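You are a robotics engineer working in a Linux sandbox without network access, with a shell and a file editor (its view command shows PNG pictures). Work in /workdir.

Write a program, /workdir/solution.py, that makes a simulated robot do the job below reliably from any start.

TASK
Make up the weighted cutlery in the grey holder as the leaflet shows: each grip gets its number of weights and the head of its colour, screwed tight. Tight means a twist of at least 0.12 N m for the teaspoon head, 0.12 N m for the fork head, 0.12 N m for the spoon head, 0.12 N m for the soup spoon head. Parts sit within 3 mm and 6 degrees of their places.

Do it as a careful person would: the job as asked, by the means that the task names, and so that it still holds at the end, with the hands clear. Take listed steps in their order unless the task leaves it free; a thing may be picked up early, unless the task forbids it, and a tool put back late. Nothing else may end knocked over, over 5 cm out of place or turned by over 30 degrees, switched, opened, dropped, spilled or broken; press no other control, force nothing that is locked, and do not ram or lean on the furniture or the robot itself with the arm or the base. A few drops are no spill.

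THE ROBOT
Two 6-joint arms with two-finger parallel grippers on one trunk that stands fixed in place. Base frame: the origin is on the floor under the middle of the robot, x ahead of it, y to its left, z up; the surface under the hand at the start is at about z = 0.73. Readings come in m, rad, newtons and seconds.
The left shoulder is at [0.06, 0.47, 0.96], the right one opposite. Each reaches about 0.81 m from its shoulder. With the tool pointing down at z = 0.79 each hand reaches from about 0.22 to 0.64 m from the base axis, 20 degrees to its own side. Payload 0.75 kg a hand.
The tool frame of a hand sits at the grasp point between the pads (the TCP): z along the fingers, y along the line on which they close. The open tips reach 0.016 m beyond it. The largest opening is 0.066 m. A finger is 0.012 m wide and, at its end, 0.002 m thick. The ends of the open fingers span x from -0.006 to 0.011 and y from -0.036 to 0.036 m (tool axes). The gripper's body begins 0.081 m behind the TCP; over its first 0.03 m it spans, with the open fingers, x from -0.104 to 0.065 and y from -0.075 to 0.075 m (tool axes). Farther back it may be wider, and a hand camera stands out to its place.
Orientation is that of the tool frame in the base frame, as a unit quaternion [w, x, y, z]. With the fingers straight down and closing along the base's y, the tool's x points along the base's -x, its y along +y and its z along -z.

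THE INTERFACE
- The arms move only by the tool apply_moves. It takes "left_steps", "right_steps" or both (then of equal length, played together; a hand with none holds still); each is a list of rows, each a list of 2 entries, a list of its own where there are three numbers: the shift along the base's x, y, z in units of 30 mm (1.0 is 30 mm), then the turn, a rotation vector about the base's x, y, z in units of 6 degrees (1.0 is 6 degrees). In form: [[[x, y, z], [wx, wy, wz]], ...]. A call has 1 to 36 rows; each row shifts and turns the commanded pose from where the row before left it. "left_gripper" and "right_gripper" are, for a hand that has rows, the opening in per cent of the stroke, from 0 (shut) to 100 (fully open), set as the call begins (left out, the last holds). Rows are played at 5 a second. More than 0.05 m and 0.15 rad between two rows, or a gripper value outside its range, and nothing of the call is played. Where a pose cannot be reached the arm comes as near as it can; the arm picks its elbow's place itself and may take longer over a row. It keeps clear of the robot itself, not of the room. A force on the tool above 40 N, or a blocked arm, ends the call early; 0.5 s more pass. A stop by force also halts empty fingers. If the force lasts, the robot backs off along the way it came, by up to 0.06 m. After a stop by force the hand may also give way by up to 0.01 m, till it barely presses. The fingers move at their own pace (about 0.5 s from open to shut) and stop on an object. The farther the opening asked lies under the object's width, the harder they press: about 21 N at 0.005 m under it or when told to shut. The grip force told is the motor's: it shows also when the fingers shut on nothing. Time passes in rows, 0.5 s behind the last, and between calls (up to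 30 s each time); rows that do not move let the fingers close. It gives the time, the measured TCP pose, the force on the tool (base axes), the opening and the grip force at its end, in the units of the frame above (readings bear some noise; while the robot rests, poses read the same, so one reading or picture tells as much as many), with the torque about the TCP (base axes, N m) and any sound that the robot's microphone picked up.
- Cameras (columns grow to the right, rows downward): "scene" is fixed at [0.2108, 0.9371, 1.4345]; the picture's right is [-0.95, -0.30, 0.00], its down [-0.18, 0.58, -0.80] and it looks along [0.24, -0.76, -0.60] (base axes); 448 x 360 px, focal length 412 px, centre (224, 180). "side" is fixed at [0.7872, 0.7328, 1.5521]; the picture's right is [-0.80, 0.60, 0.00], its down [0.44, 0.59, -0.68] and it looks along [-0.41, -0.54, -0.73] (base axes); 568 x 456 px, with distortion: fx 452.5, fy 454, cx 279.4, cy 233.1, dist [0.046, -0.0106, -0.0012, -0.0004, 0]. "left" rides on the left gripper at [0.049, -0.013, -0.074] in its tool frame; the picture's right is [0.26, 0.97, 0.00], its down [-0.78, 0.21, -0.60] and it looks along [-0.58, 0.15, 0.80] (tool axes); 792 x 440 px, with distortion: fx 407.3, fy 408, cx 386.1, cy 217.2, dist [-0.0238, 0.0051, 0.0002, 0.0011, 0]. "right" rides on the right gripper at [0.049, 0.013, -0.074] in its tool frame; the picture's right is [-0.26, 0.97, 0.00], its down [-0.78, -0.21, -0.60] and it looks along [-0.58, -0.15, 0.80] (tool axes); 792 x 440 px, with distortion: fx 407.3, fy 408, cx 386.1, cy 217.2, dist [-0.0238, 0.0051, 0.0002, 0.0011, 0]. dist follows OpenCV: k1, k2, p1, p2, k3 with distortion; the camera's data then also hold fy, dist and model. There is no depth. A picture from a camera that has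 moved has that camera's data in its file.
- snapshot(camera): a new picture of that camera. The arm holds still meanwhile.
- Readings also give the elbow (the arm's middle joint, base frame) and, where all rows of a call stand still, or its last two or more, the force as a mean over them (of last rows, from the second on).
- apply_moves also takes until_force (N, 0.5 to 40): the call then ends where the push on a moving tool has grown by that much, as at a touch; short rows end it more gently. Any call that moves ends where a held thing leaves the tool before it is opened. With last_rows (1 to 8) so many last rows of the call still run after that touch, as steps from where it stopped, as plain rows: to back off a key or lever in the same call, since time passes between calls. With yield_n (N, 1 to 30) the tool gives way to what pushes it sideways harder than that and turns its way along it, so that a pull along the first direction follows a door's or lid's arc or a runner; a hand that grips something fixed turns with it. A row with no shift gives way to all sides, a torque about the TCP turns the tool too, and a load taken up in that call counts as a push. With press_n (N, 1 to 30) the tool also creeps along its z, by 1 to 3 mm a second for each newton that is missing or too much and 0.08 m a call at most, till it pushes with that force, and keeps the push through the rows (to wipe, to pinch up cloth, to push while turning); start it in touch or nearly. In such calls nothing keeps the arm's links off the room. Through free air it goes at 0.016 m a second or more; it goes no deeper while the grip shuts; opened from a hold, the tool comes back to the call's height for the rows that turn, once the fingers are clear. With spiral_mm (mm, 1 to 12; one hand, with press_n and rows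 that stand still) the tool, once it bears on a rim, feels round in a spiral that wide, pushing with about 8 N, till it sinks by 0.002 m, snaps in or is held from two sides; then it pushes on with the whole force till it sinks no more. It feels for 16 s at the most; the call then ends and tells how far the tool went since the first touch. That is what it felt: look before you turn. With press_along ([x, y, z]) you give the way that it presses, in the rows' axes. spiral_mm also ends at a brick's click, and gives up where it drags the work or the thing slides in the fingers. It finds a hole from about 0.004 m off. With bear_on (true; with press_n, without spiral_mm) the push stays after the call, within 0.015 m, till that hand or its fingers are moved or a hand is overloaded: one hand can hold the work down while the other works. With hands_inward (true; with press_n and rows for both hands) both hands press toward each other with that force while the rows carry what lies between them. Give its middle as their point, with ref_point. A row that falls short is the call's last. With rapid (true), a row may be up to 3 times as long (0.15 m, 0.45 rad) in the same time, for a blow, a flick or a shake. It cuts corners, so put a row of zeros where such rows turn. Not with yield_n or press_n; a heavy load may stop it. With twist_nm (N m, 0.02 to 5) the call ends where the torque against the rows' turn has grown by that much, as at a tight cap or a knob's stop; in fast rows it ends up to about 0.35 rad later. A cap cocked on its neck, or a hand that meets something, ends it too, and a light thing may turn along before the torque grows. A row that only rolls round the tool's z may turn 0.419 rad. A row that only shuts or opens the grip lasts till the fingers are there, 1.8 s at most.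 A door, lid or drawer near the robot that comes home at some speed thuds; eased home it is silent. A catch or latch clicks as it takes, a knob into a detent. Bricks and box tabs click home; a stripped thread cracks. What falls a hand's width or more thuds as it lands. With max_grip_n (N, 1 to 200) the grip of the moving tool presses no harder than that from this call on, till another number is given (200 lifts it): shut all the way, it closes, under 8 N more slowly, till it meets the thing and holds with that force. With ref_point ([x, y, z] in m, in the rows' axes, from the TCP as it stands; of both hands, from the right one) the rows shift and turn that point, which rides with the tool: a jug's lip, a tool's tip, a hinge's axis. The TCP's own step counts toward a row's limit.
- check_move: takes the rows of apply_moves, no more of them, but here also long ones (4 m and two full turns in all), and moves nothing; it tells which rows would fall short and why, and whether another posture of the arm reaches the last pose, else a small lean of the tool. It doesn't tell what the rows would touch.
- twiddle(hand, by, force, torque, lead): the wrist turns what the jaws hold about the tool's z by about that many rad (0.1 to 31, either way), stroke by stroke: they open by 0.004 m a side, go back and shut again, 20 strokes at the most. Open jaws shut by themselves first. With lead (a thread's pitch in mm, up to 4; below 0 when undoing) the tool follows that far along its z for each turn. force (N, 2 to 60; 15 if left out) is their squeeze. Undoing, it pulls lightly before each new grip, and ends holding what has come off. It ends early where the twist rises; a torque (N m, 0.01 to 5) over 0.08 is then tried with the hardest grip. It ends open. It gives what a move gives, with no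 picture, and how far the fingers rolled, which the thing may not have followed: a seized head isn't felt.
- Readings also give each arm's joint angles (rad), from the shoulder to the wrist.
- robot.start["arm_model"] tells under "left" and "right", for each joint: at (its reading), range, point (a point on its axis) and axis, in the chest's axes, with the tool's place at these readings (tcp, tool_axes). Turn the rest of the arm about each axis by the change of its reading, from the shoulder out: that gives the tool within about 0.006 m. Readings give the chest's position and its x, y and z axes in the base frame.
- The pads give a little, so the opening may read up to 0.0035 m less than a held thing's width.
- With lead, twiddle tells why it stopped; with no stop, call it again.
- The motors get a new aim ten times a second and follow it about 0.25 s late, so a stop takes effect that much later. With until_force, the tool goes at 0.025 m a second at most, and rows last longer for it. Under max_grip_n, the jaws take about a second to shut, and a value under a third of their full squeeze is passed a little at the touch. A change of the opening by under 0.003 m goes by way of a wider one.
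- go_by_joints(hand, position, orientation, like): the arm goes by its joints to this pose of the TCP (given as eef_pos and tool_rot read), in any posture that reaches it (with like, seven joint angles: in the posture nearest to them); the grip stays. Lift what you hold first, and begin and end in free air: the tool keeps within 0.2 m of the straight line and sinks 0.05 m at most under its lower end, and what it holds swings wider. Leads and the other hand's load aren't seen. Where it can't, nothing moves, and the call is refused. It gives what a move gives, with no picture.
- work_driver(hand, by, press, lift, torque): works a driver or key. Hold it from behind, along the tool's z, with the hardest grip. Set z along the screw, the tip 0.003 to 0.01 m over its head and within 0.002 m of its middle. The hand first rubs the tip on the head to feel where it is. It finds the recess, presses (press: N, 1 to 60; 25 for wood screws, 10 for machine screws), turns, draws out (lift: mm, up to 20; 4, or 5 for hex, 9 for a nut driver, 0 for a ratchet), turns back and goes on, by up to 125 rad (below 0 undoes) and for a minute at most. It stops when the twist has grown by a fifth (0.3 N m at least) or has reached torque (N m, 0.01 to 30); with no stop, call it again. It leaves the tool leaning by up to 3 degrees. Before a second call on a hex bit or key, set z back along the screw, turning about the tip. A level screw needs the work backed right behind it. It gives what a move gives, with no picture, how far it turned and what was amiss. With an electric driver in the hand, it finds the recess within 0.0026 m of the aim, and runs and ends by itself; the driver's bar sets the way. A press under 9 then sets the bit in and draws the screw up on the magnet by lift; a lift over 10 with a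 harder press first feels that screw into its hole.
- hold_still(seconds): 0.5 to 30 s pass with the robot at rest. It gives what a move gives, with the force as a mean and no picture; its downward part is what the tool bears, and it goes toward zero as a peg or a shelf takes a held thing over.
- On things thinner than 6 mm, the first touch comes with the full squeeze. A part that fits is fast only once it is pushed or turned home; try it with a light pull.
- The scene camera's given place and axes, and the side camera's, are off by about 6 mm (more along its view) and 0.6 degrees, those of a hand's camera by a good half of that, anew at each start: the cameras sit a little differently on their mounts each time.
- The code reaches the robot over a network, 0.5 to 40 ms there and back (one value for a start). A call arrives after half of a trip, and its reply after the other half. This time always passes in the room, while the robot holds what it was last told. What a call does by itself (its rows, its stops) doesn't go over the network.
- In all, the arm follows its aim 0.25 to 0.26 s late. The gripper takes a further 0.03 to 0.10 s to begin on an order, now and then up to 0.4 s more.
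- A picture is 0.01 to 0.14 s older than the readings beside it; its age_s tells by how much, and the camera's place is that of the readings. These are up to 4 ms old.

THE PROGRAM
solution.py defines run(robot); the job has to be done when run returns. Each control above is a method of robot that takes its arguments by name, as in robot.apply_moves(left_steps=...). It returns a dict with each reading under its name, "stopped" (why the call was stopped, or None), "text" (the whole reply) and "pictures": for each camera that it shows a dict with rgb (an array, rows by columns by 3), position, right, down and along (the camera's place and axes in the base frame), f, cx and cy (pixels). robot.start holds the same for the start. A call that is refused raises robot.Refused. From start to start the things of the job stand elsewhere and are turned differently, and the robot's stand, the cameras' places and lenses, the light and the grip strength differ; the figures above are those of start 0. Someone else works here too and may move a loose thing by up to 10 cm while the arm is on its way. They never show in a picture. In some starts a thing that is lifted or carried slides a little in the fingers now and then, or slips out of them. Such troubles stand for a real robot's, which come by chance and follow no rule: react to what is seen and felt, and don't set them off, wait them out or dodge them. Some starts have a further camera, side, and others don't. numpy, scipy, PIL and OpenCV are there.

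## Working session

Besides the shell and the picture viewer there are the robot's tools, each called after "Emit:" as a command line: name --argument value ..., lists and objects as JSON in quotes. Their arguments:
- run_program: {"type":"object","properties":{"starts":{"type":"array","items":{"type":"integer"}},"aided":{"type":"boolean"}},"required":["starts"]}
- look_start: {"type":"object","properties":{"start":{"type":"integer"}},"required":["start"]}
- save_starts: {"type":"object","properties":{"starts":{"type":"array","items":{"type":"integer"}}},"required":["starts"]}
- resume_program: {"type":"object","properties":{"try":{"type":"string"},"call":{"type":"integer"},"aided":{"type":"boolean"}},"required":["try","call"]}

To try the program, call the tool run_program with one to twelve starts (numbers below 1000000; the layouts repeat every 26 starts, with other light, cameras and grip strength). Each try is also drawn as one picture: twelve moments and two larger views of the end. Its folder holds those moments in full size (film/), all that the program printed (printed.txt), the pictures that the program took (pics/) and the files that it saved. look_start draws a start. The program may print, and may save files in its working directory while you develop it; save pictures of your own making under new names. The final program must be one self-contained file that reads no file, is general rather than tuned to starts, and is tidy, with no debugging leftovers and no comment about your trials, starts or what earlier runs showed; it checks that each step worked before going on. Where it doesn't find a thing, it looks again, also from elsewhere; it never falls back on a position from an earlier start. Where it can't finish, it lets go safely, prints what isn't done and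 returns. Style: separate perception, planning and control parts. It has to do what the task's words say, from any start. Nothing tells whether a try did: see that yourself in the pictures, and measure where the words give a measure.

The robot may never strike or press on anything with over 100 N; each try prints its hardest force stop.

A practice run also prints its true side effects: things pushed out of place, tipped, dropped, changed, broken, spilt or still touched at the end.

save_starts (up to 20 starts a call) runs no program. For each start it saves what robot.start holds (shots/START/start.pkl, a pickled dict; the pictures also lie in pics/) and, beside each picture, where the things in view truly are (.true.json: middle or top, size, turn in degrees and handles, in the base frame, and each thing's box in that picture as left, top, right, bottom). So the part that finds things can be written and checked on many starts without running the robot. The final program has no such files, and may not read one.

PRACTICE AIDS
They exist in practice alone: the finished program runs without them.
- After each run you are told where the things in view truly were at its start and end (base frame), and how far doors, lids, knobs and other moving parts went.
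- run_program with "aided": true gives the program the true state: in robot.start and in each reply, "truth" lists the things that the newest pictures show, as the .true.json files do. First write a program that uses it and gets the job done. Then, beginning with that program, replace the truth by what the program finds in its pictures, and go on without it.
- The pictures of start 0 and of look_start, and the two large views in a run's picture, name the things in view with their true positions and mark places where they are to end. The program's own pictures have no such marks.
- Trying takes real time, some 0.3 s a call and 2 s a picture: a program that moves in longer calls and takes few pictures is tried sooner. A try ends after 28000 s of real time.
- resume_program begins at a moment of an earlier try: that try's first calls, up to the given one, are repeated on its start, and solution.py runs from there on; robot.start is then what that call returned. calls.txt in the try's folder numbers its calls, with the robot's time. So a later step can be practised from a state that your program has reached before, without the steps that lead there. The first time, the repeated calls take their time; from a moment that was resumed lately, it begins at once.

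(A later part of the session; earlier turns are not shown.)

Emit:
run_program --starts '[1023,1024,1025,1026,1027,1028,1029,1030,1031]'

```text
start 1023: the program ran to its end; ended at 1727 s after 896 calls; force stops 0; side effects: none; picture: runs/031_start1023/film.png
truly, at the start (base frame, m): cutlery grip middle [0.48, 0.361, 0.784], turned 57.0 degrees; grip weight middle [0.461, -0.38, 0.74], turned 116.0 degrees; cutlery grip middle [0.557, 0.149, 0.784], turned 11.0 degrees; grip weight middle [0.677, 0.383, 0.74], turned 88.0 degrees; grip weight middle [0.605, 0.051, 0.74], turned 73.0 degrees; cutlery grip middle [0.427, 0.367, 0.784], turned -79.0 degrees; grip weight middle [0.569, 0.081, 0.74], turned 170.0 degrees; grip weight middle [0.311, -0.34, 0.74], turned 12.0 degrees; grip weight middle [0.491, 0.276, 0.74], turned 82.0 degrees; cutlery grip middle [0.275, 0.123, 0.784], turned 42.0 degrees; grip weight middle [0.566, -0.081, 0.74], turned -95.0 degrees; grip weight middle [0.345, 0.096, 0.74], turned -94.0 degrees; grip weight middle [0.328, -0.059, 0.74], turned 8.0 degrees; grip weight middle [0.497, 0.217, 0.74], turned -117.0 degrees; teaspoon head middle [0.744, -0.303, 0.781], turned 124.0 degrees; fork head middle [0.61, -0.152, 0.799], turned -91.0 degrees
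truly, at the end (base frame, m): cutlery grip middle [0.47, 0.124, 0.792], turned 88.0 degrees; grip weight middle [0.469, -0.075, 0.794], turned 120.0 degrees; cutlery grip middle [0.47, 0.058, 0.792], turned -2.0 degrees; grip weight middle [0.471, 0.123, 0.754], turned 111.0 degrees; grip weight middle [0.47, -0.007, 0.794], turned -118.0 degrees; cutlery grip middle [0.47, -0.008, 0.792], turned 88.0 degrees; grip weight middle [0.47, -0.007, 0.774], turned 161.0 degrees; grip weight middle [0.47, -0.074, 0.774], turned 79.0 degrees; grip weight middle [0.469, 0.058, 0.754], turned 18.0 degrees; cutlery grip middle [0.47, -0.074, 0.792], turned -2.0 degrees; grip weight middle [0.469, -0.074, 0.814], turned 161.0 degrees; grip weight middle [0.47, -0.007, 0.754], turned -57.0 degrees; grip weight middle [0.47, -0.074, 0.754], turned -40.0 degrees; grip weight middle [0.47, 0.058, 0.774], turned -156.0 degrees; teaspoon head middle [0.47, 0.124, 0.883], turned -149.0 degrees; fork head middle [0.47, 0.058, 0.894], turned -123.0 degrees
Setback: things have shifted by the green head
Done.

start 1024: the program ran to its end; ended at 1671 s after 864 calls; force stops 0; side effects: none; picture: runs/031_start1024/film.png
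truly, at the start (base frame, m): cutlery grip middle [0.452, 0.405, 0.784], turned 92.0 degrees; grip weight middle [0.666, -0.115, 0.74], turned 124.0 degrees; cutlery grip middle [0.332, 0.414, 0.784], turned -171.0 degrees; grip weight middle [0.624, 0.383, 0.74], turned 161.0 degrees; grip weight middle [0.381, 0.041, 0.74], turned 82.0 degrees; cutlery grip middle [0.57, 0.077, 0.784], turned 69.0 degrees; grip weight middle [0.329, 0.101, 0.74], turned -102.0 degrees; grip weight middle [0.336, -0.039, 0.74], turned -96.0 degrees; grip weight middle [0.376, 0.13, 0.74], turned -43.0 degrees; cutlery grip middle [0.571, 0.475, 0.784], turned 175.0 degrees; grip weight middle [0.612, 0.122, 0.74], turned -133.0 degrees; grip weight middle [0.651, 0.341, 0.74], turned -27.0 degrees; grip weight middle [0.447, -0.104, 0.74], turned 158.0 degrees; grip weight middle [0.627, 0.187, 0.74], turned -104.0 degrees; teaspoon head middle [0.53, -0.289, 0.781], turned -172.0 degrees; fork head middle [0.587, -0.043, 0.799], turned -108.0 degrees
truly, at the end (base frame, m): cutlery grip middle [0.52, 0.224, 0.792], turned 90.0 degrees; grip weight middle [0.52, 0.026, 0.794], turned 146.0 degrees; cutlery grip middle [0.52, 0.158, 0.792], turned 178.0 degrees; grip weight middle [0.521, 0.224, 0.754], turned 165.0 degrees; grip weight middle [0.519, 0.092, 0.794], turned 55.0 degrees; cutlery grip middle [0.52, 0.092, 0.792], turned 88.0 degrees; grip weight middle [0.52, 0.092, 0.774], turned -83.0 degrees; grip weight middle [0.521, 0.026, 0.754], turned -90.0 degrees; grip weight middle [0.519, 0.092, 0.754], turned -19.0 degrees; cutlery grip middle [0.52, 0.026, 0.792], turned -2.0 degrees; grip weight middle [0.52, 0.026, 0.814], turned 165.0 degrees; grip weight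 middle [0.521, 0.157, 0.754], turned -33.0 degrees; grip weight middle [0.52, 0.027, 0.774], turned 73.0 degrees; grip weight middle [0.52, 0.159, 0.774], turned 59.0 degrees; teaspoon head middle [0.53, -0.289, 0.781], turned -172.0 degrees; fork head middle [0.52, 0.158, 0.894], turned 21.0 degrees
Setback: things have shifted by the green head
Setback: the yellow head is not where it was
Setback: the yellow head is not where it was
Setback: the yellow head is not where it was
Setback: the yellow head is not where it was
Setback: the yellow head is not where it was
Setback: the yellow head is not where it was
Setback: the yellow head is not where it was
Setback: the yellow head is not where it was
Stopped: the yellow head is not where it was
Not done: the yellow head is not screwed tight

start 1025: the program ran to its end; ended at 1648 s after 833 calls; force stops 0; side effects: none; picture: runs/031_start1025/film.png
truly, at the start (base frame, m): cutlery grip middle [0.581, -0.022, 0.784], turned -34.0 degrees; grip weight middle [0.338, -0.052, 0.74], turned 52.0 degrees; cutlery grip middle [0.482, 0.19, 0.784], turned -166.0 degrees; grip weight middle [0.553, 0.13, 0.74], turned -90.0 degrees; grip weight middle [0.378, -0.323, 0.74], turned -176.0 degrees; cutlery grip middle [0.579, 0.483, 0.784], turned 32.0 degrees; grip weight middle [0.529, 0.082, 0.74], turned -92.0 degrees; grip weight middle [0.331, -0.491, 0.74], turned 61.0 degrees; grip weight middle [0.447, 0.439, 0.74], turned -29.0 degrees; cutlery grip middle [0.622, 0.309, 0.784], turned 146.0 degrees; grip weight middle [0.351, 0.056, 0.74], turned 18.0 degrees; grip weight middle [0.38, -0.101, 0.74], turned 72.0 degrees; grip weight middle [0.525, -0.065, 0.74], turned 12.0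 degrees; grip weight middle [0.347, 0.005, 0.74], turned 25.0 degrees; teaspoon head middle [0.565, -0.413, 0.781], turned -116.0 degrees; fork head middle [0.562, -0.121, 0.799], turned -107.0 degrees
truly, at the end (base frame, m): cutlery grip middle [0.47, 0.074, 0.792], turned -2.0 degrees; grip weight middle [0.47, -0.124, 0.754], turned 37.0 degrees; cutlery grip middle [0.47, 0.008, 0.792], turned -180.0 degrees; grip weight middle [0.47, 0.007, 0.774], turned -101.0 degrees; cutlery grip middle [0.47, -0.058, 0.792], turned -1.0 degrees; grip weight middle [0.47, -0.059, 0.754], turned -61.0 degrees; grip weight middle [0.469, -0.125, 0.814], turned 109.0 degrees; grip weight middle [0.47, 0.073, 0.754], turned -111.0 degrees; cutlery grip middle [0.47, -0.124, 0.792], turned -1.0 degrees; grip weight middle [0.47, -0.058, 0.774], turned -29.0 degrees; grip weight middle [0.47, -0.124, 0.774], turned 36.0 degrees; grip weight middle [0.47, 0.008, 0.754], turned 102.0 degrees; grip weight middle [0.469, -0.059, 0.794], turned -5.0 degrees; teaspoon head middle [0.47, 0.074, 0.883], turned -62.0 degrees; fork head middle [0.47, 0.008, 0.894], turned -175.0 degrees; spoon head middle [0.47, -0.058, 0.892], turned 26.0 degrees
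Setback: things have shifted by the yellow head
Done.

start 1026: the program ran to its end; ended at 1599 s after 822 calls; force stops 0; side effects: none; picture: runs/031_start1026/film.png
truly, at the start (base frame, m): cutlery grip middle [0.48, 0.31, 0.784], turned -62.0 degrees; grip weight middle [0.573, 0.147, 0.74], turned 90.0 degrees; cutlery grip middle [0.332, 0.323, 0.784], turned -168.0 degrees; grip weight middle [0.577, 0.062, 0.74], turned 2.0 degrees; grip weight middle [0.479, -0.304, 0.74], turned -70.0 degrees; cutlery grip middle [0.407, 0.344, 0.784], turned 110.0 degrees; grip weight middle [0.532, 0.228, 0.74], turned 63.0 degrees; grip weight middle [0.373, 0.013, 0.74], turned 79.0 degrees; grip weight middle [0.601, 0.247, 0.74], turned -53.0 degrees; cutlery grip middle [0.309, 0.269, 0.784], turned -89.0 degrees; grip weight middle [0.374, -0.024, 0.74], turned -91.0 degrees; grip weight middle [0.324, 0.151, 0.74], turned 26.0 degrees; grip weight middle [0.309, -0.024, 0.74], turned 79.0 degrees; grip weight middle [0.444, 0.428, 0.74], turned 100.0 degrees; teaspoon head middle [0.365, -0.313, 0.781], turned 42.0 degrees; fork head middle [0.535, -0.098, 0.799], turned -86.0 degrees
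truly, at the end (base frame, m): cutlery grip middle [0.47, 0.174, 0.792], turned -90.0 degrees; grip weight middle [0.47, 0.041, 0.774], turned 56.0 degrees; cutlery grip middle [0.47, 0.108, 0.792], turned -92.0 degrees; grip weight middle [0.47, -0.023, 0.794], turned 8.0 degrees; cutlery grip middle [0.47, 0.042, 0.792], turned 90.0 degrees; grip weight middle [0.469, 0.107, 0.774], turned 21.0 degrees; grip weight middle [0.47, 0.042, 0.794], turned 57.0 degrees; grip weight middle [0.47, 0.109, 0.754], turned -33.0 degrees; cutlery grip middle [0.47, -0.024, 0.792], turned 89.0 degrees; grip weight middle [0.469, -0.023, 0.754], turned -95.0 degrees; grip weight middle [0.469, 0.041, 0.754], turned -17.0 degrees; grip weight middle [0.469, -0.024, 0.774], turned 71.0 degrees; grip weight middle [0.469, 0.174, 0.754], turned 69.0 degrees; teaspoon head middle [0.47, 0.174, 0.883], turned -69.0 degrees; fork head middle [0.47, 0.108, 0.894], turned -62.0 degrees; spoon head middle [0.47, 0.042, 0.892], turned 38.0 degrees
Done.

start 1027: the program ran to its end; ended at 1670 s after 844 calls; force stops 0; side effects: none; picture: runs/031_start1027/film.png
truly, at the start (base frame, m): cutlery grip middle [0.523, 0.191, 0.784], turned -49.0 degrees; grip weight middle [0.391, -0.17, 0.74], turned 39.0 degrees; cutlery grip middle [0.573, 0.399, 0.784], turned 120.0 degrees; grip weight middle [0.565, 0.084, 0.74], turned 48.0 degrees; grip weight middle [0.53, -0.062, 0.74], turned 88.0 degrees; cutlery grip middle [0.389, 0.335, 0.784], turned -157.0 degrees; grip weight middle [0.528, 0.111, 0.74], turned -111.0 degrees; grip weight middle [0.48, -0.155, 0.74], turned 108.0 degrees; grip weight middle [0.611, 0.118, 0.74], turned 166.0 degrees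; cutlery grip middle [0.607, 0.244, 0.784], turned 7.0 degrees; grip weight middle [0.368, -0.093, 0.74], turned 119.0 degrees; grip weight middle [0.518, 0.292, 0.74], turned 2.0 degrees; grip weight middle [0.349, 0.115, 0.74], turned -80.0 degrees; grip weight middle [0.592, 0.184, 0.74], turned 175.0 degrees; teaspoon head middle [0.63, 0.048, 0.781], turned -179.0 degrees; fork head middle [0.545, -0.122, 0.799], turned -82.0 degrees
truly, at the end (base frame, m): cutlery grip middle [0.47, 0.174, 0.792], turned -1.0 degrees; grip weight middle [0.47, -0.023, 0.794], turned 75.0 degrees; cutlery grip middle [0.47, 0.108, 0.792], turned 89.0 degrees; grip weight middle [0.471, 0.041, 0.774], turned -1.0 degrees; grip weight middle [0.47, -0.023, 0.814], turned 52.0 degrees; cutlery grip middle [0.47, 0.042, 0.792], turned 89.0 degrees; grip weight middle [0.471, 0.042, 0.794], turned -103.0 degrees; grip weight middle [0.47, -0.024, 0.774], turned 164.0 degrees; grip weight middle [0.47, 0.109, 0.774], turned 173.0 degrees; cutlery grip middle [0.47, -0.024, 0.792], turned -92.0 degrees; grip weight middle [0.471, -0.023, 0.754], turned 84.0 degrees; grip weight middle [0.471, 0.042, 0.754], turned -40.0 degrees; grip weight middle [0.47, 0.108, 0.754], turned -144.0 degrees; teaspoon head middle [0.47, 0.174, 0.883], turned 161.0 degrees; fork head middle [0.47, 0.108, 0.894], turned -128.0 degrees; spoon head middle [0.47, 0.042, 0.892], turned 15.0 degrees
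Setback: the brass weight is not where it was
Setback: the arm was stopped on its way
Setback: things have shifted by the green head
Done.

start 1028: the program ran to its end; ended at 1622 s after 830 calls; force stops 0; side effects: none; picture: runs/031_start1028/film.png
truly, at the start (base frame, m): cutlery grip middle [0.508, 0.523, 0.784], turned 158.0 degrees; grip weight middle [0.573, 0.016, 0.74], turned -83.0 degrees; cutlery grip middle [0.549, 0.111, 0.784], turned 35.0 degrees; grip weight middle [0.415, 0.286, 0.74], turned -50.0 degrees; grip weight middle [0.297, -0.233, 0.74], turned 105.0 degrees; cutlery grip middle [0.329, 0.226, 0.784], turned 94.0 degrees; grip weight middle [0.562, 0.06, 0.74], turned 93.0 degrees; grip weight middle [0.602, 0.09, 0.74], turned -97.0 degrees; grip weight middle [0.526, 0.173, 0.74], turned -34.0 degrees; cutlery grip middle [0.67, 0.266, 0.784], turned 99.0 degrees; grip weight middle [0.679, -0.292, 0.74], turned -67.0 degrees; grip weight middle [0.556, 0.392, 0.74], turned -11.0 degrees; grip weight middle [0.304, -0.116, 0.74], turned -28.0 degrees; grip weight middle [0.428, 0.418, 0.74], turned -156.0 degrees; teaspoon head middle [0.422, -0.159, 0.781], turned 73.0 degrees; fork head middle [0.514, -0.184, 0.799], turned -76.0 degrees
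truly, at the end (base frame, m): cutlery grip middle [0.47, 0.124, 0.792], turned 180.0 degrees; grip weight middle [0.469, -0.074, 0.754], turned -66.0 degrees; cutlery grip middle [0.47, 0.058, 0.792], turned 91.0 degrees; grip weight middle [0.469, 0.058, 0.774], turned -66.0 degrees; grip weight middle [0.469, -0.075, 0.794], turned 123.0 degrees; cutlery grip middle [0.47, -0.008, 0.792], turned -92.0 degrees; grip weight middle [0.47, -0.009, 0.774], turned -103.0 degrees; grip weight middle [0.47, -0.008, 0.754], turned -24.0 degrees; cutlery grip middle [0.47, -0.074, 0.792], turned -2.0 degrees; grip weight middle [0.47, -0.075, 0.814], turned -46.0 degrees; grip weight middle [0.469, 0.057, 0.754], turned -3.0 degrees; grip weight middle [0.469, -0.075, 0.774], turned -86.0 degrees; grip weight middle [0.469, 0.124, 0.754], turned -147.0 degrees; teaspoon head middle [0.47, 0.124, 0.883], turned 52.0 degrees; fork head middle [0.47, 0.058, 0.894], turned -97.0 degrees; spoon head middle [0.47, -0.008, 0.892], turned 165.0 degrees
Setback: things have shifted by the red head
Setback: things have shifted by the yellow head
Done.

start 1029: the program ran to its end; ended at 1590 s after 766 calls; force stops 0; side effects: none; picture: runs/031_start1029/film.png
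truly, at the start (base frame, m): cutlery grip middle [0.499, 0.295, 0.784], turned -31.0 degrees; grip weight middle [0.751, -0.274, 0.74], turned -32.0 degrees; cutlery grip middle [0.592, -0.014, 0.784], turned -29.0 degrees; grip weight middle [0.539, -0.009, 0.74], turned 172.0 degrees; grip weight middle [0.602, -0.107, 0.74], turned -156.0 degrees; cutlery grip middle [0.653, 0.407, 0.784], turned 38.0 degrees; grip weight middle [0.504, 0.147, 0.74], turned -164.0 degrees; grip weight middle [0.53, -0.409, 0.74], turned 160.0 degrees; grip weight middle [0.631, 0.356, 0.74], turned 68.0 degrees; cutlery grip middle [0.365, 0.116, 0.784], turned 143.0 degrees; grip weight middle [0.393, -0.065, 0.74], turned -47.0 degrees; grip weight middle [0.607, 0.21, 0.74], turned -180.0 degrees; grip weight middle [0.566, -0.515, 0.74], turned -2.0 degrees; grip weight middle [0.381, 0.334, 0.74], turned -19.0 degrees; teaspoon head middle [0.382, -0.117, 0.781], turned 43.0 degrees; fork head middle [0.48, -0.28, 0.799], turned -92.0 degrees
truly, at the end (base frame, m): cutlery grip middle [0.47, 0.074, 0.792], turned 0.0 degrees; grip weight middle [0.469, -0.124, 0.754], turned 52.0 degrees; cutlery grip middle [0.47, 0.008, 0.792], turned -1.0 degrees; grip weight middle [0.47, -0.059, 0.774], turned -143.0 degrees; grip weight middle [0.47, -0.124, 0.814], turned -79.0 degrees; cutlery grip middle [0.47, -0.058, 0.792], turned -92.0 degrees; grip weight middle [0.47, -0.123, 0.774], turned -134.0 degrees; cutlery grip middle [0.47, -0.124, 0.792], turned 179.0 degrees; grip weight middle [0.47, -0.058, 0.794], turned -59.0 degrees; grip weight middle [0.471, -0.124, 0.794], turned 76.0 degrees; grip weight middle [0.469, 0.008, 0.754], turned 146.0 degrees; teaspoon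 head middle [0.47, 0.074, 0.883], turned 92.0 degrees; fork head middle [0.47, 0.008, 0.894], turned -175.0 degrees; spoon head middle [0.47, -0.058, 0.892], turned -55.0 degrees; soup spoon head middle [0.47, -0.124, 0.888], turned -19.0 degrees; head block middle [0.478, -0.373, 0.741], turned -92.0 degrees
Done.

start 1030: the program ran to its end; ended at 1614 s after 817 calls; force stops 0; side effects: none; picture: runs/031_start1030/film.png
truly, at the start (base frame, m): cutlery grip middle [0.363, 0.275, 0.784], turned 113.0 degrees; grip weight middle [0.494, -0.377, 0.74], turned -4.0 degrees; cutlery grip middle [0.587, 0.351, 0.784], turned 51.0 degrees; grip weight middle [0.453, 0.383, 0.74], turned 22.0 degrees; grip weight middle [0.666, -0.361, 0.74], turned -70.0 degrees; cutlery grip middle [0.574, 0.106, 0.784], turned 42.0 degrees; grip weight middle [0.369, 0.008, 0.74], turned -56.0 degrees; grip weight middle [0.268, -0.348, 0.74], turned -155.0 degrees; grip weight middle [0.38, 0.057, 0.74], turned -37.0 degrees; cutlery grip middle [0.523, 0.388, 0.784], turned -149.0 degrees; grip weight middle [0.565, 0.045, 0.74], turned 45.0 degrees; grip weight middle [0.268, 0.34, 0.74], turned 98.0 degrees; grip weight middle [0.291, -0.126, 0.74], turned 12.0 degrees; grip weight middle [0.374, 0.335, 0.74], turned 4.0 degrees; teaspoon head middle [0.461, -0.304, 0.781], turned 169.0 degrees; fork head middle [0.563, -0.164, 0.799], turned -92.0 degrees
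truly, at the end (base frame, m): cutlery grip middle [0.47, 0.124, 0.792], turned 88.0 degrees; cutlery grip middle [0.47, 0.058, 0.792], turned -2.0 degrees; grip weight middle [0.47, 0.124, 0.754], turned -44.0 degrees; grip weight middle [0.47, -0.073, 0.794], turned -81.0 degrees; cutlery grip middle [0.47, -0.008, 0.792], turned -2.0 degrees; grip weight middle [0.47, -0.008, 0.794], turned -39.0 degrees; grip weight middle [0.471, -0.074, 0.774], turned 26.0 degrees; grip weight middle [0.471, -0.008, 0.754], turned -15.0 degrees; cutlery grip middle [0.47, -0.074, 0.792], turned 178.0 degrees; grip weight middle [0.47, -0.007, 0.774], turned -148.0 degrees; grip weight middle [0.47, 0.057, 0.754], turned 164.0 degrees; grip weight middle [0.471, 0.058, 0.774], turned -11.0 degrees; teaspoon head middle [0.47, 0.124, 0.883], turned 126.0 degrees; fork head middle [0.47, 0.058, 0.894], turned -81.0 degrees; spoon head middle [0.47, -0.008, 0.892], turned 115.0 degrees; soup spoon head middle [0.47, -0.074, 0.888], turned -136.0 degrees
Setback: the arm was stopped on its way
Done.

start 1031: the program ran to its end; ended at 1712 s after 845 calls; force stops 0; side effects: none; picture: runs/031_start1031/film.png
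truly, at the start (base frame, m): cutlery grip middle [0.587, 0.305, 0.784], turned 121.0 degrees; grip weight middle [0.33, 0.196, 0.74], turned 70.0 degrees; cutlery grip middle [0.418, 0.22, 0.784], turned 112.0 degrees; grip weight middle [0.559, 0.069, 0.74], turned -69.0 degrees; grip weight middle [0.293, -0.042, 0.74], turned -17.0 degrees; cutlery grip middle [0.522, -0.035, 0.784], turned 35.0 degrees; grip weight middle [0.564, 0.22, 0.74], turned 121.0 degrees; grip weight middle [0.61, -0.055, 0.74], turned 89.0 degrees; grip weight middle [0.565, 0.373, 0.74], turned -115.0 degrees; cutlery grip middle [0.458, 0.519, 0.784], turned 51.0 degrees; grip weight middle [0.57, 0.001, 0.74], turned 107.0 degrees; grip weight middle [0.578, 0.464, 0.74], turned -141.0 degrees; grip weight middle [0.615, -0.199, 0.74], turned -107.0 degrees; grip weight middle [0.308, 0.269, 0.74], turned -108.0 degrees; teaspoon head middle [0.466, -0.113, 0.781], turned -175.0 degrees; fork head middle [0.55, -0.117, 0.799], turned -90.0 degrees
truly, at the end (base frame, m): cutlery grip middle [0.47, 0.174, 0.792], turned 90.0 degrees; grip weight middle [0.47, 0.043, 0.774], turned 67.0 degrees; cutlery grip middle [0.47, 0.108, 0.792], turned 180.0 degrees; cutlery grip middle [0.47, 0.042, 0.792], turned 89.0 degrees; grip weight middle [0.47, 0.041, 0.754], turned 104.0 degrees; grip weight middle [0.47, -0.024, 0.814], turned 39.0 degrees; grip weight middle [0.47, 0.109, 0.754], turned -137.0 degrees; cutlery grip middle [0.47, -0.024, 0.792], turned 179.0 degrees; grip weight middle [0.471, 0.042, 0.794], turned -154.0 degrees; grip weight middle [0.471, 0.174, 0.754], turned -164.0 degrees; grip weight middle [0.47, -0.024, 0.794], turned -146.0 degrees; grip weight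 middle [0.47, 0.109, 0.774], turned -51.0 degrees; teaspoon head middle [0.47, 0.174, 0.883], turned 5.0 degrees; fork head middle [0.47, 0.108, 0.894], turned -167.0 degrees; spoon head middle [0.47, 0.042, 0.892], turned -7.0 degrees; soup spoon head middle [0.47, -0.024, 0.888], turned 157.0 degrees
Setback: things have shifted by the yellow head
Done.
```

```bash
cd /workdir; ls; ls runs/031_start1024 runs/031_start1024/pics | head -100; cat runs/031_start1024/printed.txt | head -40; wc -l src/*
```

```text
pics
py
runs
shots
solution.py
src
start0
tmp
tools
runs/031_start1024:
calls.txt
film
film.png
pics
printed.txt
solution.py

runs/031_start1024/pics:
000_left.json
000_left.png
000_right.json
000_right.png
000_scene.json
000_scene.png
000_side.json
000_side.png
004_left.json
004_left.png
006_left.json
006_left.png
009_left.json
009_left.png
011_left.json
011_left.png
014_left.json
014_left.png
017_left.json
017_left.png
021_right.json
021_right.png
023_right.json
023_right.png
026_right.json
026_right.png
028_right.json
028_right.png
031_right.json
031_right.png
033_right.json
033_right.png
036_right.json
036_right.png
038_right.json
038_right.png
042_left.json
042_left.png
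045_left.json
045_left.png
049_left.json
049_left.png
055_left.json
055_left.png
060_left.json
060_left.png
066_left.json
066_left.png
071_left.json
071_left.png
077_left.json
077_left.png
082_left.json
082_left.png
088_left.json
088_left.png
092_left.json
092_left.png
098_left.json
098_left.png
103_left.json
103_left.png
116_left.json
116_left.png
121_left.json
121_left.png
127_left.json
127_left.png
131_left.json
131_left.png
142_left.json
142_left.png
147_left.json
147_left.png
154_left.json
154_left.png
158_left.json
158_left.png
169_left.json
169_left.png
173_left.json
173_left.png
178_left.json
178_left.png
183_left.json
183_left.png
190_left.json
190_left.png
195_left.json
195_left.png
199_left.json
Setback: things have shifted by the green head
Setback: the yellow head is not where it was
Setback: the yellow head is not where it was
Setback: the yellow head is not where it was
Setback: the yellow head is not where it was
Setback: the yellow head is not where it was
Setback: the yellow head is not where it was
Setback: the yellow head is not where it was
Setback: the yellow head is not where it was
Stopped: the yellow head is not where it was
Not done: the yellow head is not screwed tight
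   154 src/a_common.py
   144 src/b_kinematics.py
   335 src/c_vision.py
   576 src/d_world.py
   590 src/e_planning.py
   180 src/f_control.py
   345 src/g_job.py
   194 src/h_run.py
  2518 total
```

```bash
cd /workdir; cat src/c_vision.py
```

```text
# ======================================================================================
# Perception: pictures, outlines and their fit
# ======================================================================================

LIGHT, DARK, RED, GOLD, GREEN, BLUE, WOOD = range(7)
TINT = {"yellow": GOLD, "green": GREEN, "blue": BLUE, "red": RED, "brass": GOLD, "wood": WOOD}
LABEL_X, LABEL_HALF = -34.1 * MM, np.array([8.2, 29.5, 0]) * MM


def socket_place(colour):
    """The middle of a socket's floor in the holder's frame."""
    return np.array([0.0, (1.5 - list(RECIPE).index(colour)) * SOCKET_PITCH, PLATE_TOP])


def label_place(colour):
    return socket_place(colour) + EX * LABEL_X


class Shape:
    """A thing's look: convex pieces, each with a tint, and coarse solids that hide what is behind."""

    def __init__(self, pieces):
        self.pieces = pieces
        slabs = np.array([EX, EY, EZ, unit(EX + EY), unit(EX - EY), EZ])
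        normals = np.r_[slabs, -slabs]
        self.solids = np.array([np.c_[normals, -(corners @ normals.T).max(0)] for corners, _ in pieces])
        self.tints = np.array([tint for _, tint in pieces])
        corners = np.concatenate([corners for corners, _ in pieces])
        self.middle = (corners.min(0) + corners.max(0)) / 2
        self.radius = np.linalg.norm(corners - self.middle, axis=1).max()


@functools.cache
def make_shape(kind, colour):
    if kind == "grip":
        half = GRIP_SIDE / 2
        return Shape([(rounded_box([-half, -half, 0], [half, half, GRIP_LENGTH], 5 * MM), TINT[colour])])
    if kind == "weight":
        r, h, c = WEIGHT_RADIUS, WEIGHT_LENGTH, 1 * MM
        return Shape([(lathe([(r - c, 0), (r, c), (r, h - c), (r - c, h)]), GOLD)])
    if kind == "head":
        r = COLLAR_RADIUS
        collar = lathe([(r, STUB_LENGTH), (r, COLLAR_TOP), (r / 2, COLLAR_TOP + 4 * MM)])
        stub = lathe([(STUB_RADIUS - MM, 0), (STUB_RADIUS, MM), (STUB_RADIUS, STUB_LENGTH)])
        return Shape([(collar, TINT[colour]), (stub, TINT[colour])])
    if kind == "rack":
        return Shape([(box(RACK_SIZE * [-0.5, -0.5, 0], RACK_SIZE * [0.5, 0.5, 1]), WOOD)])
    pieces = [(box([-11.8, side * 131.7, 0], [11.8, side * 153.7, 3]) * MM, DARK) for side in (-1, 1)]
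    pieces += [(box([-45.3, y, 0], [27.65, y + 87.8, 6.3]) * MM, DARK) for y in (-131.7, -43.9, 43.9)]
    for name in RECIPE:
        half = SOCKET_SIDE / 2
        pieces += [(socket_place(name) + box([-half, -half, 0], [half, half, SOCKET_RIM - PLATE_TOP]), DARK),
                   (label_place(name) + box(-LABEL_HALF, LABEL_HALF), TINT[name])]
    return Shape(pieces)


def planes_in(frame, solids):
    """Solids given in a frame, expressed in the frame's parent."""
    normals = solids[..., :3] @ frame[:3, :3].T
    return np.concatenate([normals, solids[..., 3:] - normals @ frame[:3, 3:]], -1)


def ray_depths(rays, solids):
    """For rays (x, y, 1) from the camera: the depth at which each enters each solid, or infinity."""
    planes = solids.transpose(1, 0, 2).astype(np.float32)
    slope = planes[..., :3] @ rays.T.astype(np.float32) + np.float32(1e-12)
    depth = -planes[..., 3:] / slope
    enter, leave = np.where(slope < 0, depth, 0).max(0), np.where(slope > 0, depth, np.inf).min(0)
    return np.where(enter <= leave, enter, np.inf).T


class View:
    """One picture of a hand camera, split into tints, with the arm's readings at that moment."""

    def __init__(self, arm, reading, picture):
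        self.arm = arm
        self.joints = joints_read(reading, arm.hand)
        self.read = pose(camera_axes(picture) @ arm.mount[:3, :3].T, reading[arm.hand + "_eef_pos"])
        self.width = reading[arm.hand + "_grip_width"]
        self.focal = np.array([picture["f"], picture.get("fy", picture["f"])])
        self.centre = np.array([picture["cx"], picture["cy"]])
        self.distortion = np.array(picture.get("dist", np.zeros(5)), float)
        self.rgb = np.ascontiguousarray(picture["rgb"])
        self.size = np.array(self.rgb.shape[1::-1])
        self.white, self.tints = self.split(self.rgb)
        self.fingers = np.array([faces(corners) for corners in finger_bodies(self.width)])
        self.jitter = np.zeros(6)
        self.camera = arm.true_pose(self.joints, self.read) @ arm.camera_mount()

    @staticmethod
    def split(rgb):
        """The colour of the table, and each pixel's tint after balancing by it.

        Brass pales where it mirrors the table or the light, so gold takes in the pale parts of its patches.
        """
        image = cv2.GaussianBlur(rgb, (0, 0), 0.6).astype(np.float32)
        sample = image[::4, ::4].reshape(-1, 3)
        plain = sample[sample.min(1) >= 0.7 * sample.max(1)]
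        white = np.median(plain[plain.max(1) >= 0.6 * np.percentile(plain.max(1), 95)], 0) + 1
        hue, saturation, value = cv2.split(cv2.cvtColor(image / white, cv2.COLOR_RGB2HSV))
        tints = np.where(value < 0.47, DARK, LIGHT).astype(np.uint8)
        lit = saturation * value > 0.05
        for tint, low, high, least in ((RED, 0, 16, 0.42), (RED, 340, 360, 0.42), (WOOD, 22, 39, 0.25),
                                       (GOLD, 36, 62, 0.54), (GREEN, 100, 165, 0.34), (BLUE, 200, 245, 0.42)):
            tints[lit & (hue >= low) & (hue <= high) & (saturation > least)] = tint
        golden = (tints == GOLD) | lit & (hue >= 26) & (hue <= 68) & (saturation > 0.28)
        count, patches = cv2.connectedComponents(golden.astype(np.uint8), connectivity=4)
        shares = np.bincount(patches[tints == GOLD], minlength=count) / np.bincount(patches.ravel())
        tints[(shares > 0.45)[patches]] = GOLD
        return white, tints

    def drop_picture(self):
        self.rgb = self.tints = None

    def local(self, frame):
        """A pose as the arm's model has to aim at it, near where this picture was taken."""
        modelled = self.arm.true_pose(self.joints, self.read) @ self.arm.camera_mount()
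        return modelled @ inverse(self.camera) @ frame

    def project(self, points):
        """Pixels of points given in the camera's frame."""
        depth = np.maximum(points[..., 2], 1e-3)
        x, y = points[..., 0] / depth, points[..., 1] / depth
        k1, k2, p1, p2, _ = self.distortion
        square = np.minimum(x * x + y * y, 4.0)
        scale = 1 + square * (k1 + k2 * square) + 2 * (p2 * x + p1 * y)
        return np.stack([x * scale + p2 * square, y * scale + p1 * square], -1) * self.focal + self.centre

    def rays(self, pixels):
        rays = np.concatenate([(pixels - self.centre) / self.focal, np.ones_like(pixels[..., :1])], -1)
        for _ in range(3):
            rays[..., :2] += (pixels - self.project(rays)) / self.focal
        return rays

    def on_level(self, pixels, z):
        """Where the rays through these pixels meet a level plane."""
        rays, eye = self.rays(np.asarray(pixels, float)) @ self.camera[:3, :3].T, self.camera[:3, 3]
        return eye + rays * (z - eye[2]) / np.minimum(rays[..., 2:], -0.02)

    def contains(self, pixels, border=3):
        return np.all((pixels >= border) & (pixels <= self.size - 1 - border), -1)

    def sample(self, image, pixels, how=cv2.INTER_LINEAR):
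        return cv2.remap(image, pixels.astype(np.float32), None, how, borderMode=cv2.BORDER_REPLICATE)

    def finger_solids(self):
        return planes_in(inverse(self.arm.camera_mount()), self.fingers)

    def free_of_fingers(self):
        """A mask of the pixels that are well clear of the fingers."""
        coarse = grid(np.arange(0, self.size[1], 8.0), np.arange(0, self.size[0], 8.0))[:, ::-1] + 4
        free = np.isinf(ray_depths(self.rays(coarse), self.finger_solids())).all(1)
        free = cv2.erode(free.reshape(-1, len(range(0, self.size[0], 8))).astype(np.uint8), np.ones((5, 5)))
        return cv2.resize(free, None, fx=8, fy=8, interpolation=cv2.INTER_NEAREST)

    def sight_of(self, places):
        """The pixels of a raster of points in the camera's frame, and which are in view and clear of the fingers."""
        pixels = self.project(places)
        free = self.sample(self.free_of_fingers(), pixels, cv2.INTER_NEAREST) > 0
        return pixels, free & self.contains(pixels, 15) & (places[..., 2] > 0)

    def sharpened(self, pixels, normals, offsets):
        """Edge offsets along the normals, refined to the middle of the step in colour."""
        steps = np.arange(-2.5, 2.6, 0.5)
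        for _ in range(2):
            line = pixels[:, None] + (offsets[:, None] + steps)[..., None] * normals[:, None]
            profile = self.sample(self.rgb, line).astype(float)
            rise = np.einsum("nsc,nc->ns", np.diff(profile, axis=1), profile[:, -1] - profile[:, 0])
            rise = np.maximum(rise, 0) ** 1.5 + 1e-9
            offsets = offsets + rise @ (steps[1:] - 0.25) / rise.sum(1)
        return offsets

    def edges(self, pixels, normals, tints, reach):
        """Along each normal, the nearest place where the tint ends, and whether there is one."""
        steps = np.arange(-reach - 2, reach + 3)
        line = pixels[:, None] + steps[:, None] * normals[:, None]
        seen = self.sample(self.tints, line, cv2.INTER_NEAREST)
        inside = seen == tints[:, None]
        outside = ~inside & self.contains(line, 0)
        ends = inside[:, :-3] & inside[:, 1:-2] & outside[:, 2:-1] & outside[:, 3:]
        places = steps[1:-2] + 0.5
        nearest = np.where(ends, np.abs(places), np.inf).argmin(1)
        return self.sharpened(pixels, normals, places[nearest]), ends.any(1)


def outline(view, shape, placed):
    """Points on the outlines of a shape placed in the camera's frame: place, pixel, normal, piece."""
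    found = []
    for index, (corners, _) in enumerate(shape.pieces):
        points = carried(placed, corners)
        if points[:, 2].min() < 0.01:
            continue
        flat = points[:, :2] / points[:, 2:] * view.focal
        order = cv2.convexHull(flat.astype(np.float32), returnPoints=False).ravel()
        run = np.r_[0, np.cumsum(np.linalg.norm(np.roll(flat[order], -1, 0) - flat[order], axis=1))]
        if run[-1] < 12:
            continue
        at = np.arange(1.0, run[-1], np.clip(run[-1] / 70, 3.0, 9.0))
        side = np.searchsorted(run, at, "right") - 1
        start, end = points[order[side]], points[np.roll(order, -1)[side]]
        share = ((at - run[side]) / (run[side + 1] - run[side]))[:, None]
        share = share * start[:, 2:] / (share * start[:, 2:] + (1 - share) * end[:, 2:])
        found.append(np.c_[start + share * (end - start), end - start, np.full(len(at), index)])
    found = np.concatenate(found) if found else np.zeros((0, 7))
    pixels = view.project(found[:, :3])
    found, pixels = found[view.contains(pixels)], pixels[view.contains(pixels)]
    along = unit(view.project(found[:, :3] + 1e-4 * unit(found[:, 3:6])) - pixels)
    return found[:, :3], pixels, along[:, ::-1] * [1, -1], found[:, 6].astype(int)


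def pixel_slopes(view, places, normals, origin):
    """How pixels move along their normals when the points are nudged about an origin."""
    pull = np.c_[normals * view.focal, -np.sum(normals * view.focal * places[:, :2], 1) / places[:, 2]]
    pull /= places[:, 2:]
    return np.c_[np.cross(places - origin, pull), pull]


def edge_rows(view, shape, placed, others, reach):
    """Slopes and offsets of the outline's edges that were found, and how many were to be seen.

    others holds the solids of all else in the camera's frame, and their tints.
    """
    places, pixels, normals, piece = outline(view, shape, placed)
    if len(places) == 0:
        return np.zeros((0, 6)), np.zeros(0), 0
    solids = np.concatenate([planes_in(placed, shape.solids), others[0]])
    tints, own = np.r_[shape.tints, others[1]], shape.tints[piece]
    foreign = np.arange(len(solids)) != piece[:, None]
    rays, outward = places / places[:, 2:], np.c_[normals / view.focal, np.zeros(len(normals))]
    beyond, within = ray_depths(rays + 3 * outward, solids), ray_depths(rays - 2 * outward, solids)
    hidden = np.minimum(beyond, within) < places[:, 2:] * 0.975
    merged = np.isfinite(beyond) & ((tints == own[:, None]) | (own[:, None] == DARK))
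    clear = ~np.any((hidden | merged) & foreign, 1)
    if not clear.any():
        return np.zeros((0, 6)), np.zeros(0), 0
    places, pixels, normals = places[clear], pixels[clear], normals[clear]
    offsets, found = view.edges(pixels, normals, own[clear], reach)
    return pixel_slopes(view, places, normals, placed[:3, 3])[found], offsets[found], len(places)


class Fit:
    """A shape's pose fitted to its outline in one or more views.

    sights is a list of (view, camera pose, others). spread tells how far each part of the twist may
    go from the guess, and search how far off the outline is looked for at first.
    """

    EDGE_NOISE, SWELL = 0.5, 0.3

    def __init__(self, shape, guess, spread, sights, search):
        self.pose = guess
        for share in (1.0, 0.7, 0.3, 0.0):
            rows = []
            for view, camera, others in sights:
                placed = inverse(camera) @ self.pose
                depth = max(carried(placed, shape.middle)[2], 0.05)
                reach = int(np.clip(share * search * view.focal[0] / depth, 3, 45))
                slopes, offsets, count = edge_rows(view, shape, placed, others, reach)
                rows.append((slopes @ np.kron(np.eye(2), camera[:3, :3].T), offsets, count, reach))
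            step = self.step(rows, difference(self.pose, guess), spread)
            self.pose = nudged(self.pose, step)
        self.rows = [(slopes, offsets - slopes @ step) for slopes, offsets, _, _ in rows]
        self.expected = np.array([row[2] for row in rows])
        self.matched = np.array([np.sum(np.abs(offsets) < 1.3) for _, offsets in self.rows])
        self.quality = self.matched.sum() / max(self.expected.sum(), 1)
        self.convincing = self.quality >= 0.55 and self.matched.sum() >= 12
        self.beyond_doubt = self.quality >= 0.8 and self.matched.sum() >= min(60, 0.6 * sum(
            len(outline(view, shape, inverse(camera) @ self.pose)[0]) for view, camera, _ in sights))

    def step(self, rows, drift, spread):
        slopes, offsets = (np.concatenate([row[k] for row in rows]) for k in (0, 1))
        scale = np.concatenate([np.full(len(row[1]), row[3] / 3.0) for row in rows])
        step = np.zeros(6)
        for narrowing in (1.5, 1.0, 0.7):
            noise = self.EDGE_NOISE * scale
            weights = 1 / (1 + ((offsets - slopes @ step) / (narrowing * scale)) ** 2) ** 2 / noise ** 2
            normal = slopes.T @ (slopes * weights[:, None]) + np.diag(spread ** -2.0)
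            step = np.linalg.solve(normal, slopes.T @ (weights * offsets) - drift / spread ** 2)
        return step

    def evidence(self, index):
        """One view's edges boiled down to (A, b): a twist x from the pose costs |A x - b|^2."""
        slopes, offsets = self.rows[index]
        weights = 1 / (1 + (offsets / 0.8) ** 2) / self.EDGE_NOISE
        table = np.c_[np.ones(len(offsets)), slopes, offsets] * weights[:, None]
        upper = np.linalg.qr(np.r_[table, np.diag([1 / self.SWELL] + [1e-6] * 7)], "r")
        return upper[1:7, 1:7], upper[1:7, 7]


def finger_edges(width):
    """Points on the fingers' straight outline edges, and the edges' directions, in the tool frame."""
    lines = [([-0.3, -0.1, 16.0], [-20.35, 5.4, -40.0], np.linspace(0.06, 0.9, 16)),
             ([6.5, 0.05, 15.1], [-0.3, -0.1, 14.7], np.linspace(0.25, 0.8, 6)),
             ([16.2, 16.9, -20.0], [8.8, 1.74, 16.0], np.linspace(0.2, 0.94, 12))]
    points = np.concatenate([a + np.outer(t, np.subtract(b, a)) for a, b, t in lines]) * MM + EY * 0.495 * width
    along = np.concatenate([np.tile(np.subtract(b, a), (len(t), 1)) for a, b, t in lines])
    return np.r_[points, points * [1, -1, 1]], unit(np.r_[along, along * [-1, 1, -1]])


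def fit_mount(arm, views):
    """Finds the camera's place on the hand from the outline of the open fingers."""
    points, along = finger_edges(views[0].width)
    view = views[0]
    bright = np.mean([v.rgb.max(2) / v.white.max() for v in views], 0).astype(np.float32)
    dark = np.log(cv2.GaussianBlur(bright, (0, 0), 0.6) + 0.12)

    def seen_from(mount):
        places = carried(inverse(mount), points)
        pixels = view.project(places)
        ahead = unit(view.project(places + 1e-4 * along @ mount[:3, :3]) - pixels)
        return places, pixels, np.c_[-ahead[:, 1], ahead[:, 0]]

    places, _, normals = seen_from(arm.mount)
    shifts = grid(*[np.arange(-11, 11.1, 1.0) * MM] * 3)
    pixels = view.project(places - (shifts @ arm.mount[:3, :3])[:, None])
    contrast = view.sample(dark, pixels + 4 * normals) - view.sample(dark, pixels - 4 * normals)
    twist = np.r_[np.zeros(3), shifts[np.clip(contrast, -0.3, 0.6).mean(1).argmax()]]
    prior = np.diag(arm.SPREAD[arm.MOUNT] ** -2.0)
    for reach in (8, 6, 4, 3, 3):
        mount = nudged(arm.mount, twist)
        places, pixels, normals = seen_from(mount)
        steps = np.arange(-reach - 2, reach + 2.1, 0.5)
        rise = np.diff(view.sample(bright, pixels[:, None] + steps[:, None] * normals[:, None]), axis=1)
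        peak = steps[cv2.blur(rise, (3, 1)).argmax(1)]
        near = np.maximum(rise, 0) * (np.abs(steps[1:] - 0.5 - peak[:, None]) < 1.6) + 1e-9
        offsets = near @ (steps[1:] - 0.25) / near.sum(1)
        slopes = -pixel_slopes(view, places, normals, 0.0) @ np.kron(np.eye(2), mount[:3, :3].T)
        weights = view.contains(pixels, 6) * (near.sum(1) > 0.1) / (1 + (offsets / (reach / 4)) ** 2)
        information = slopes.T @ (slopes * weights[:, None]) + prior
        twist = twist + np.linalg.solve(information, slopes.T @ (weights * offsets) - prior @ twist)
    arm.errors[arm.MOUNT] = arm.prior[arm.MOUNT] = twist
    floor = np.diag(np.r_[np.full(3, 0.1 * DEG), np.full(3, 0.2 * MM)] ** 2)
    arm.information[arm.MOUNT, arm.MOUNT] = np.linalg.inv(np.linalg.inv(information) + floor)
```

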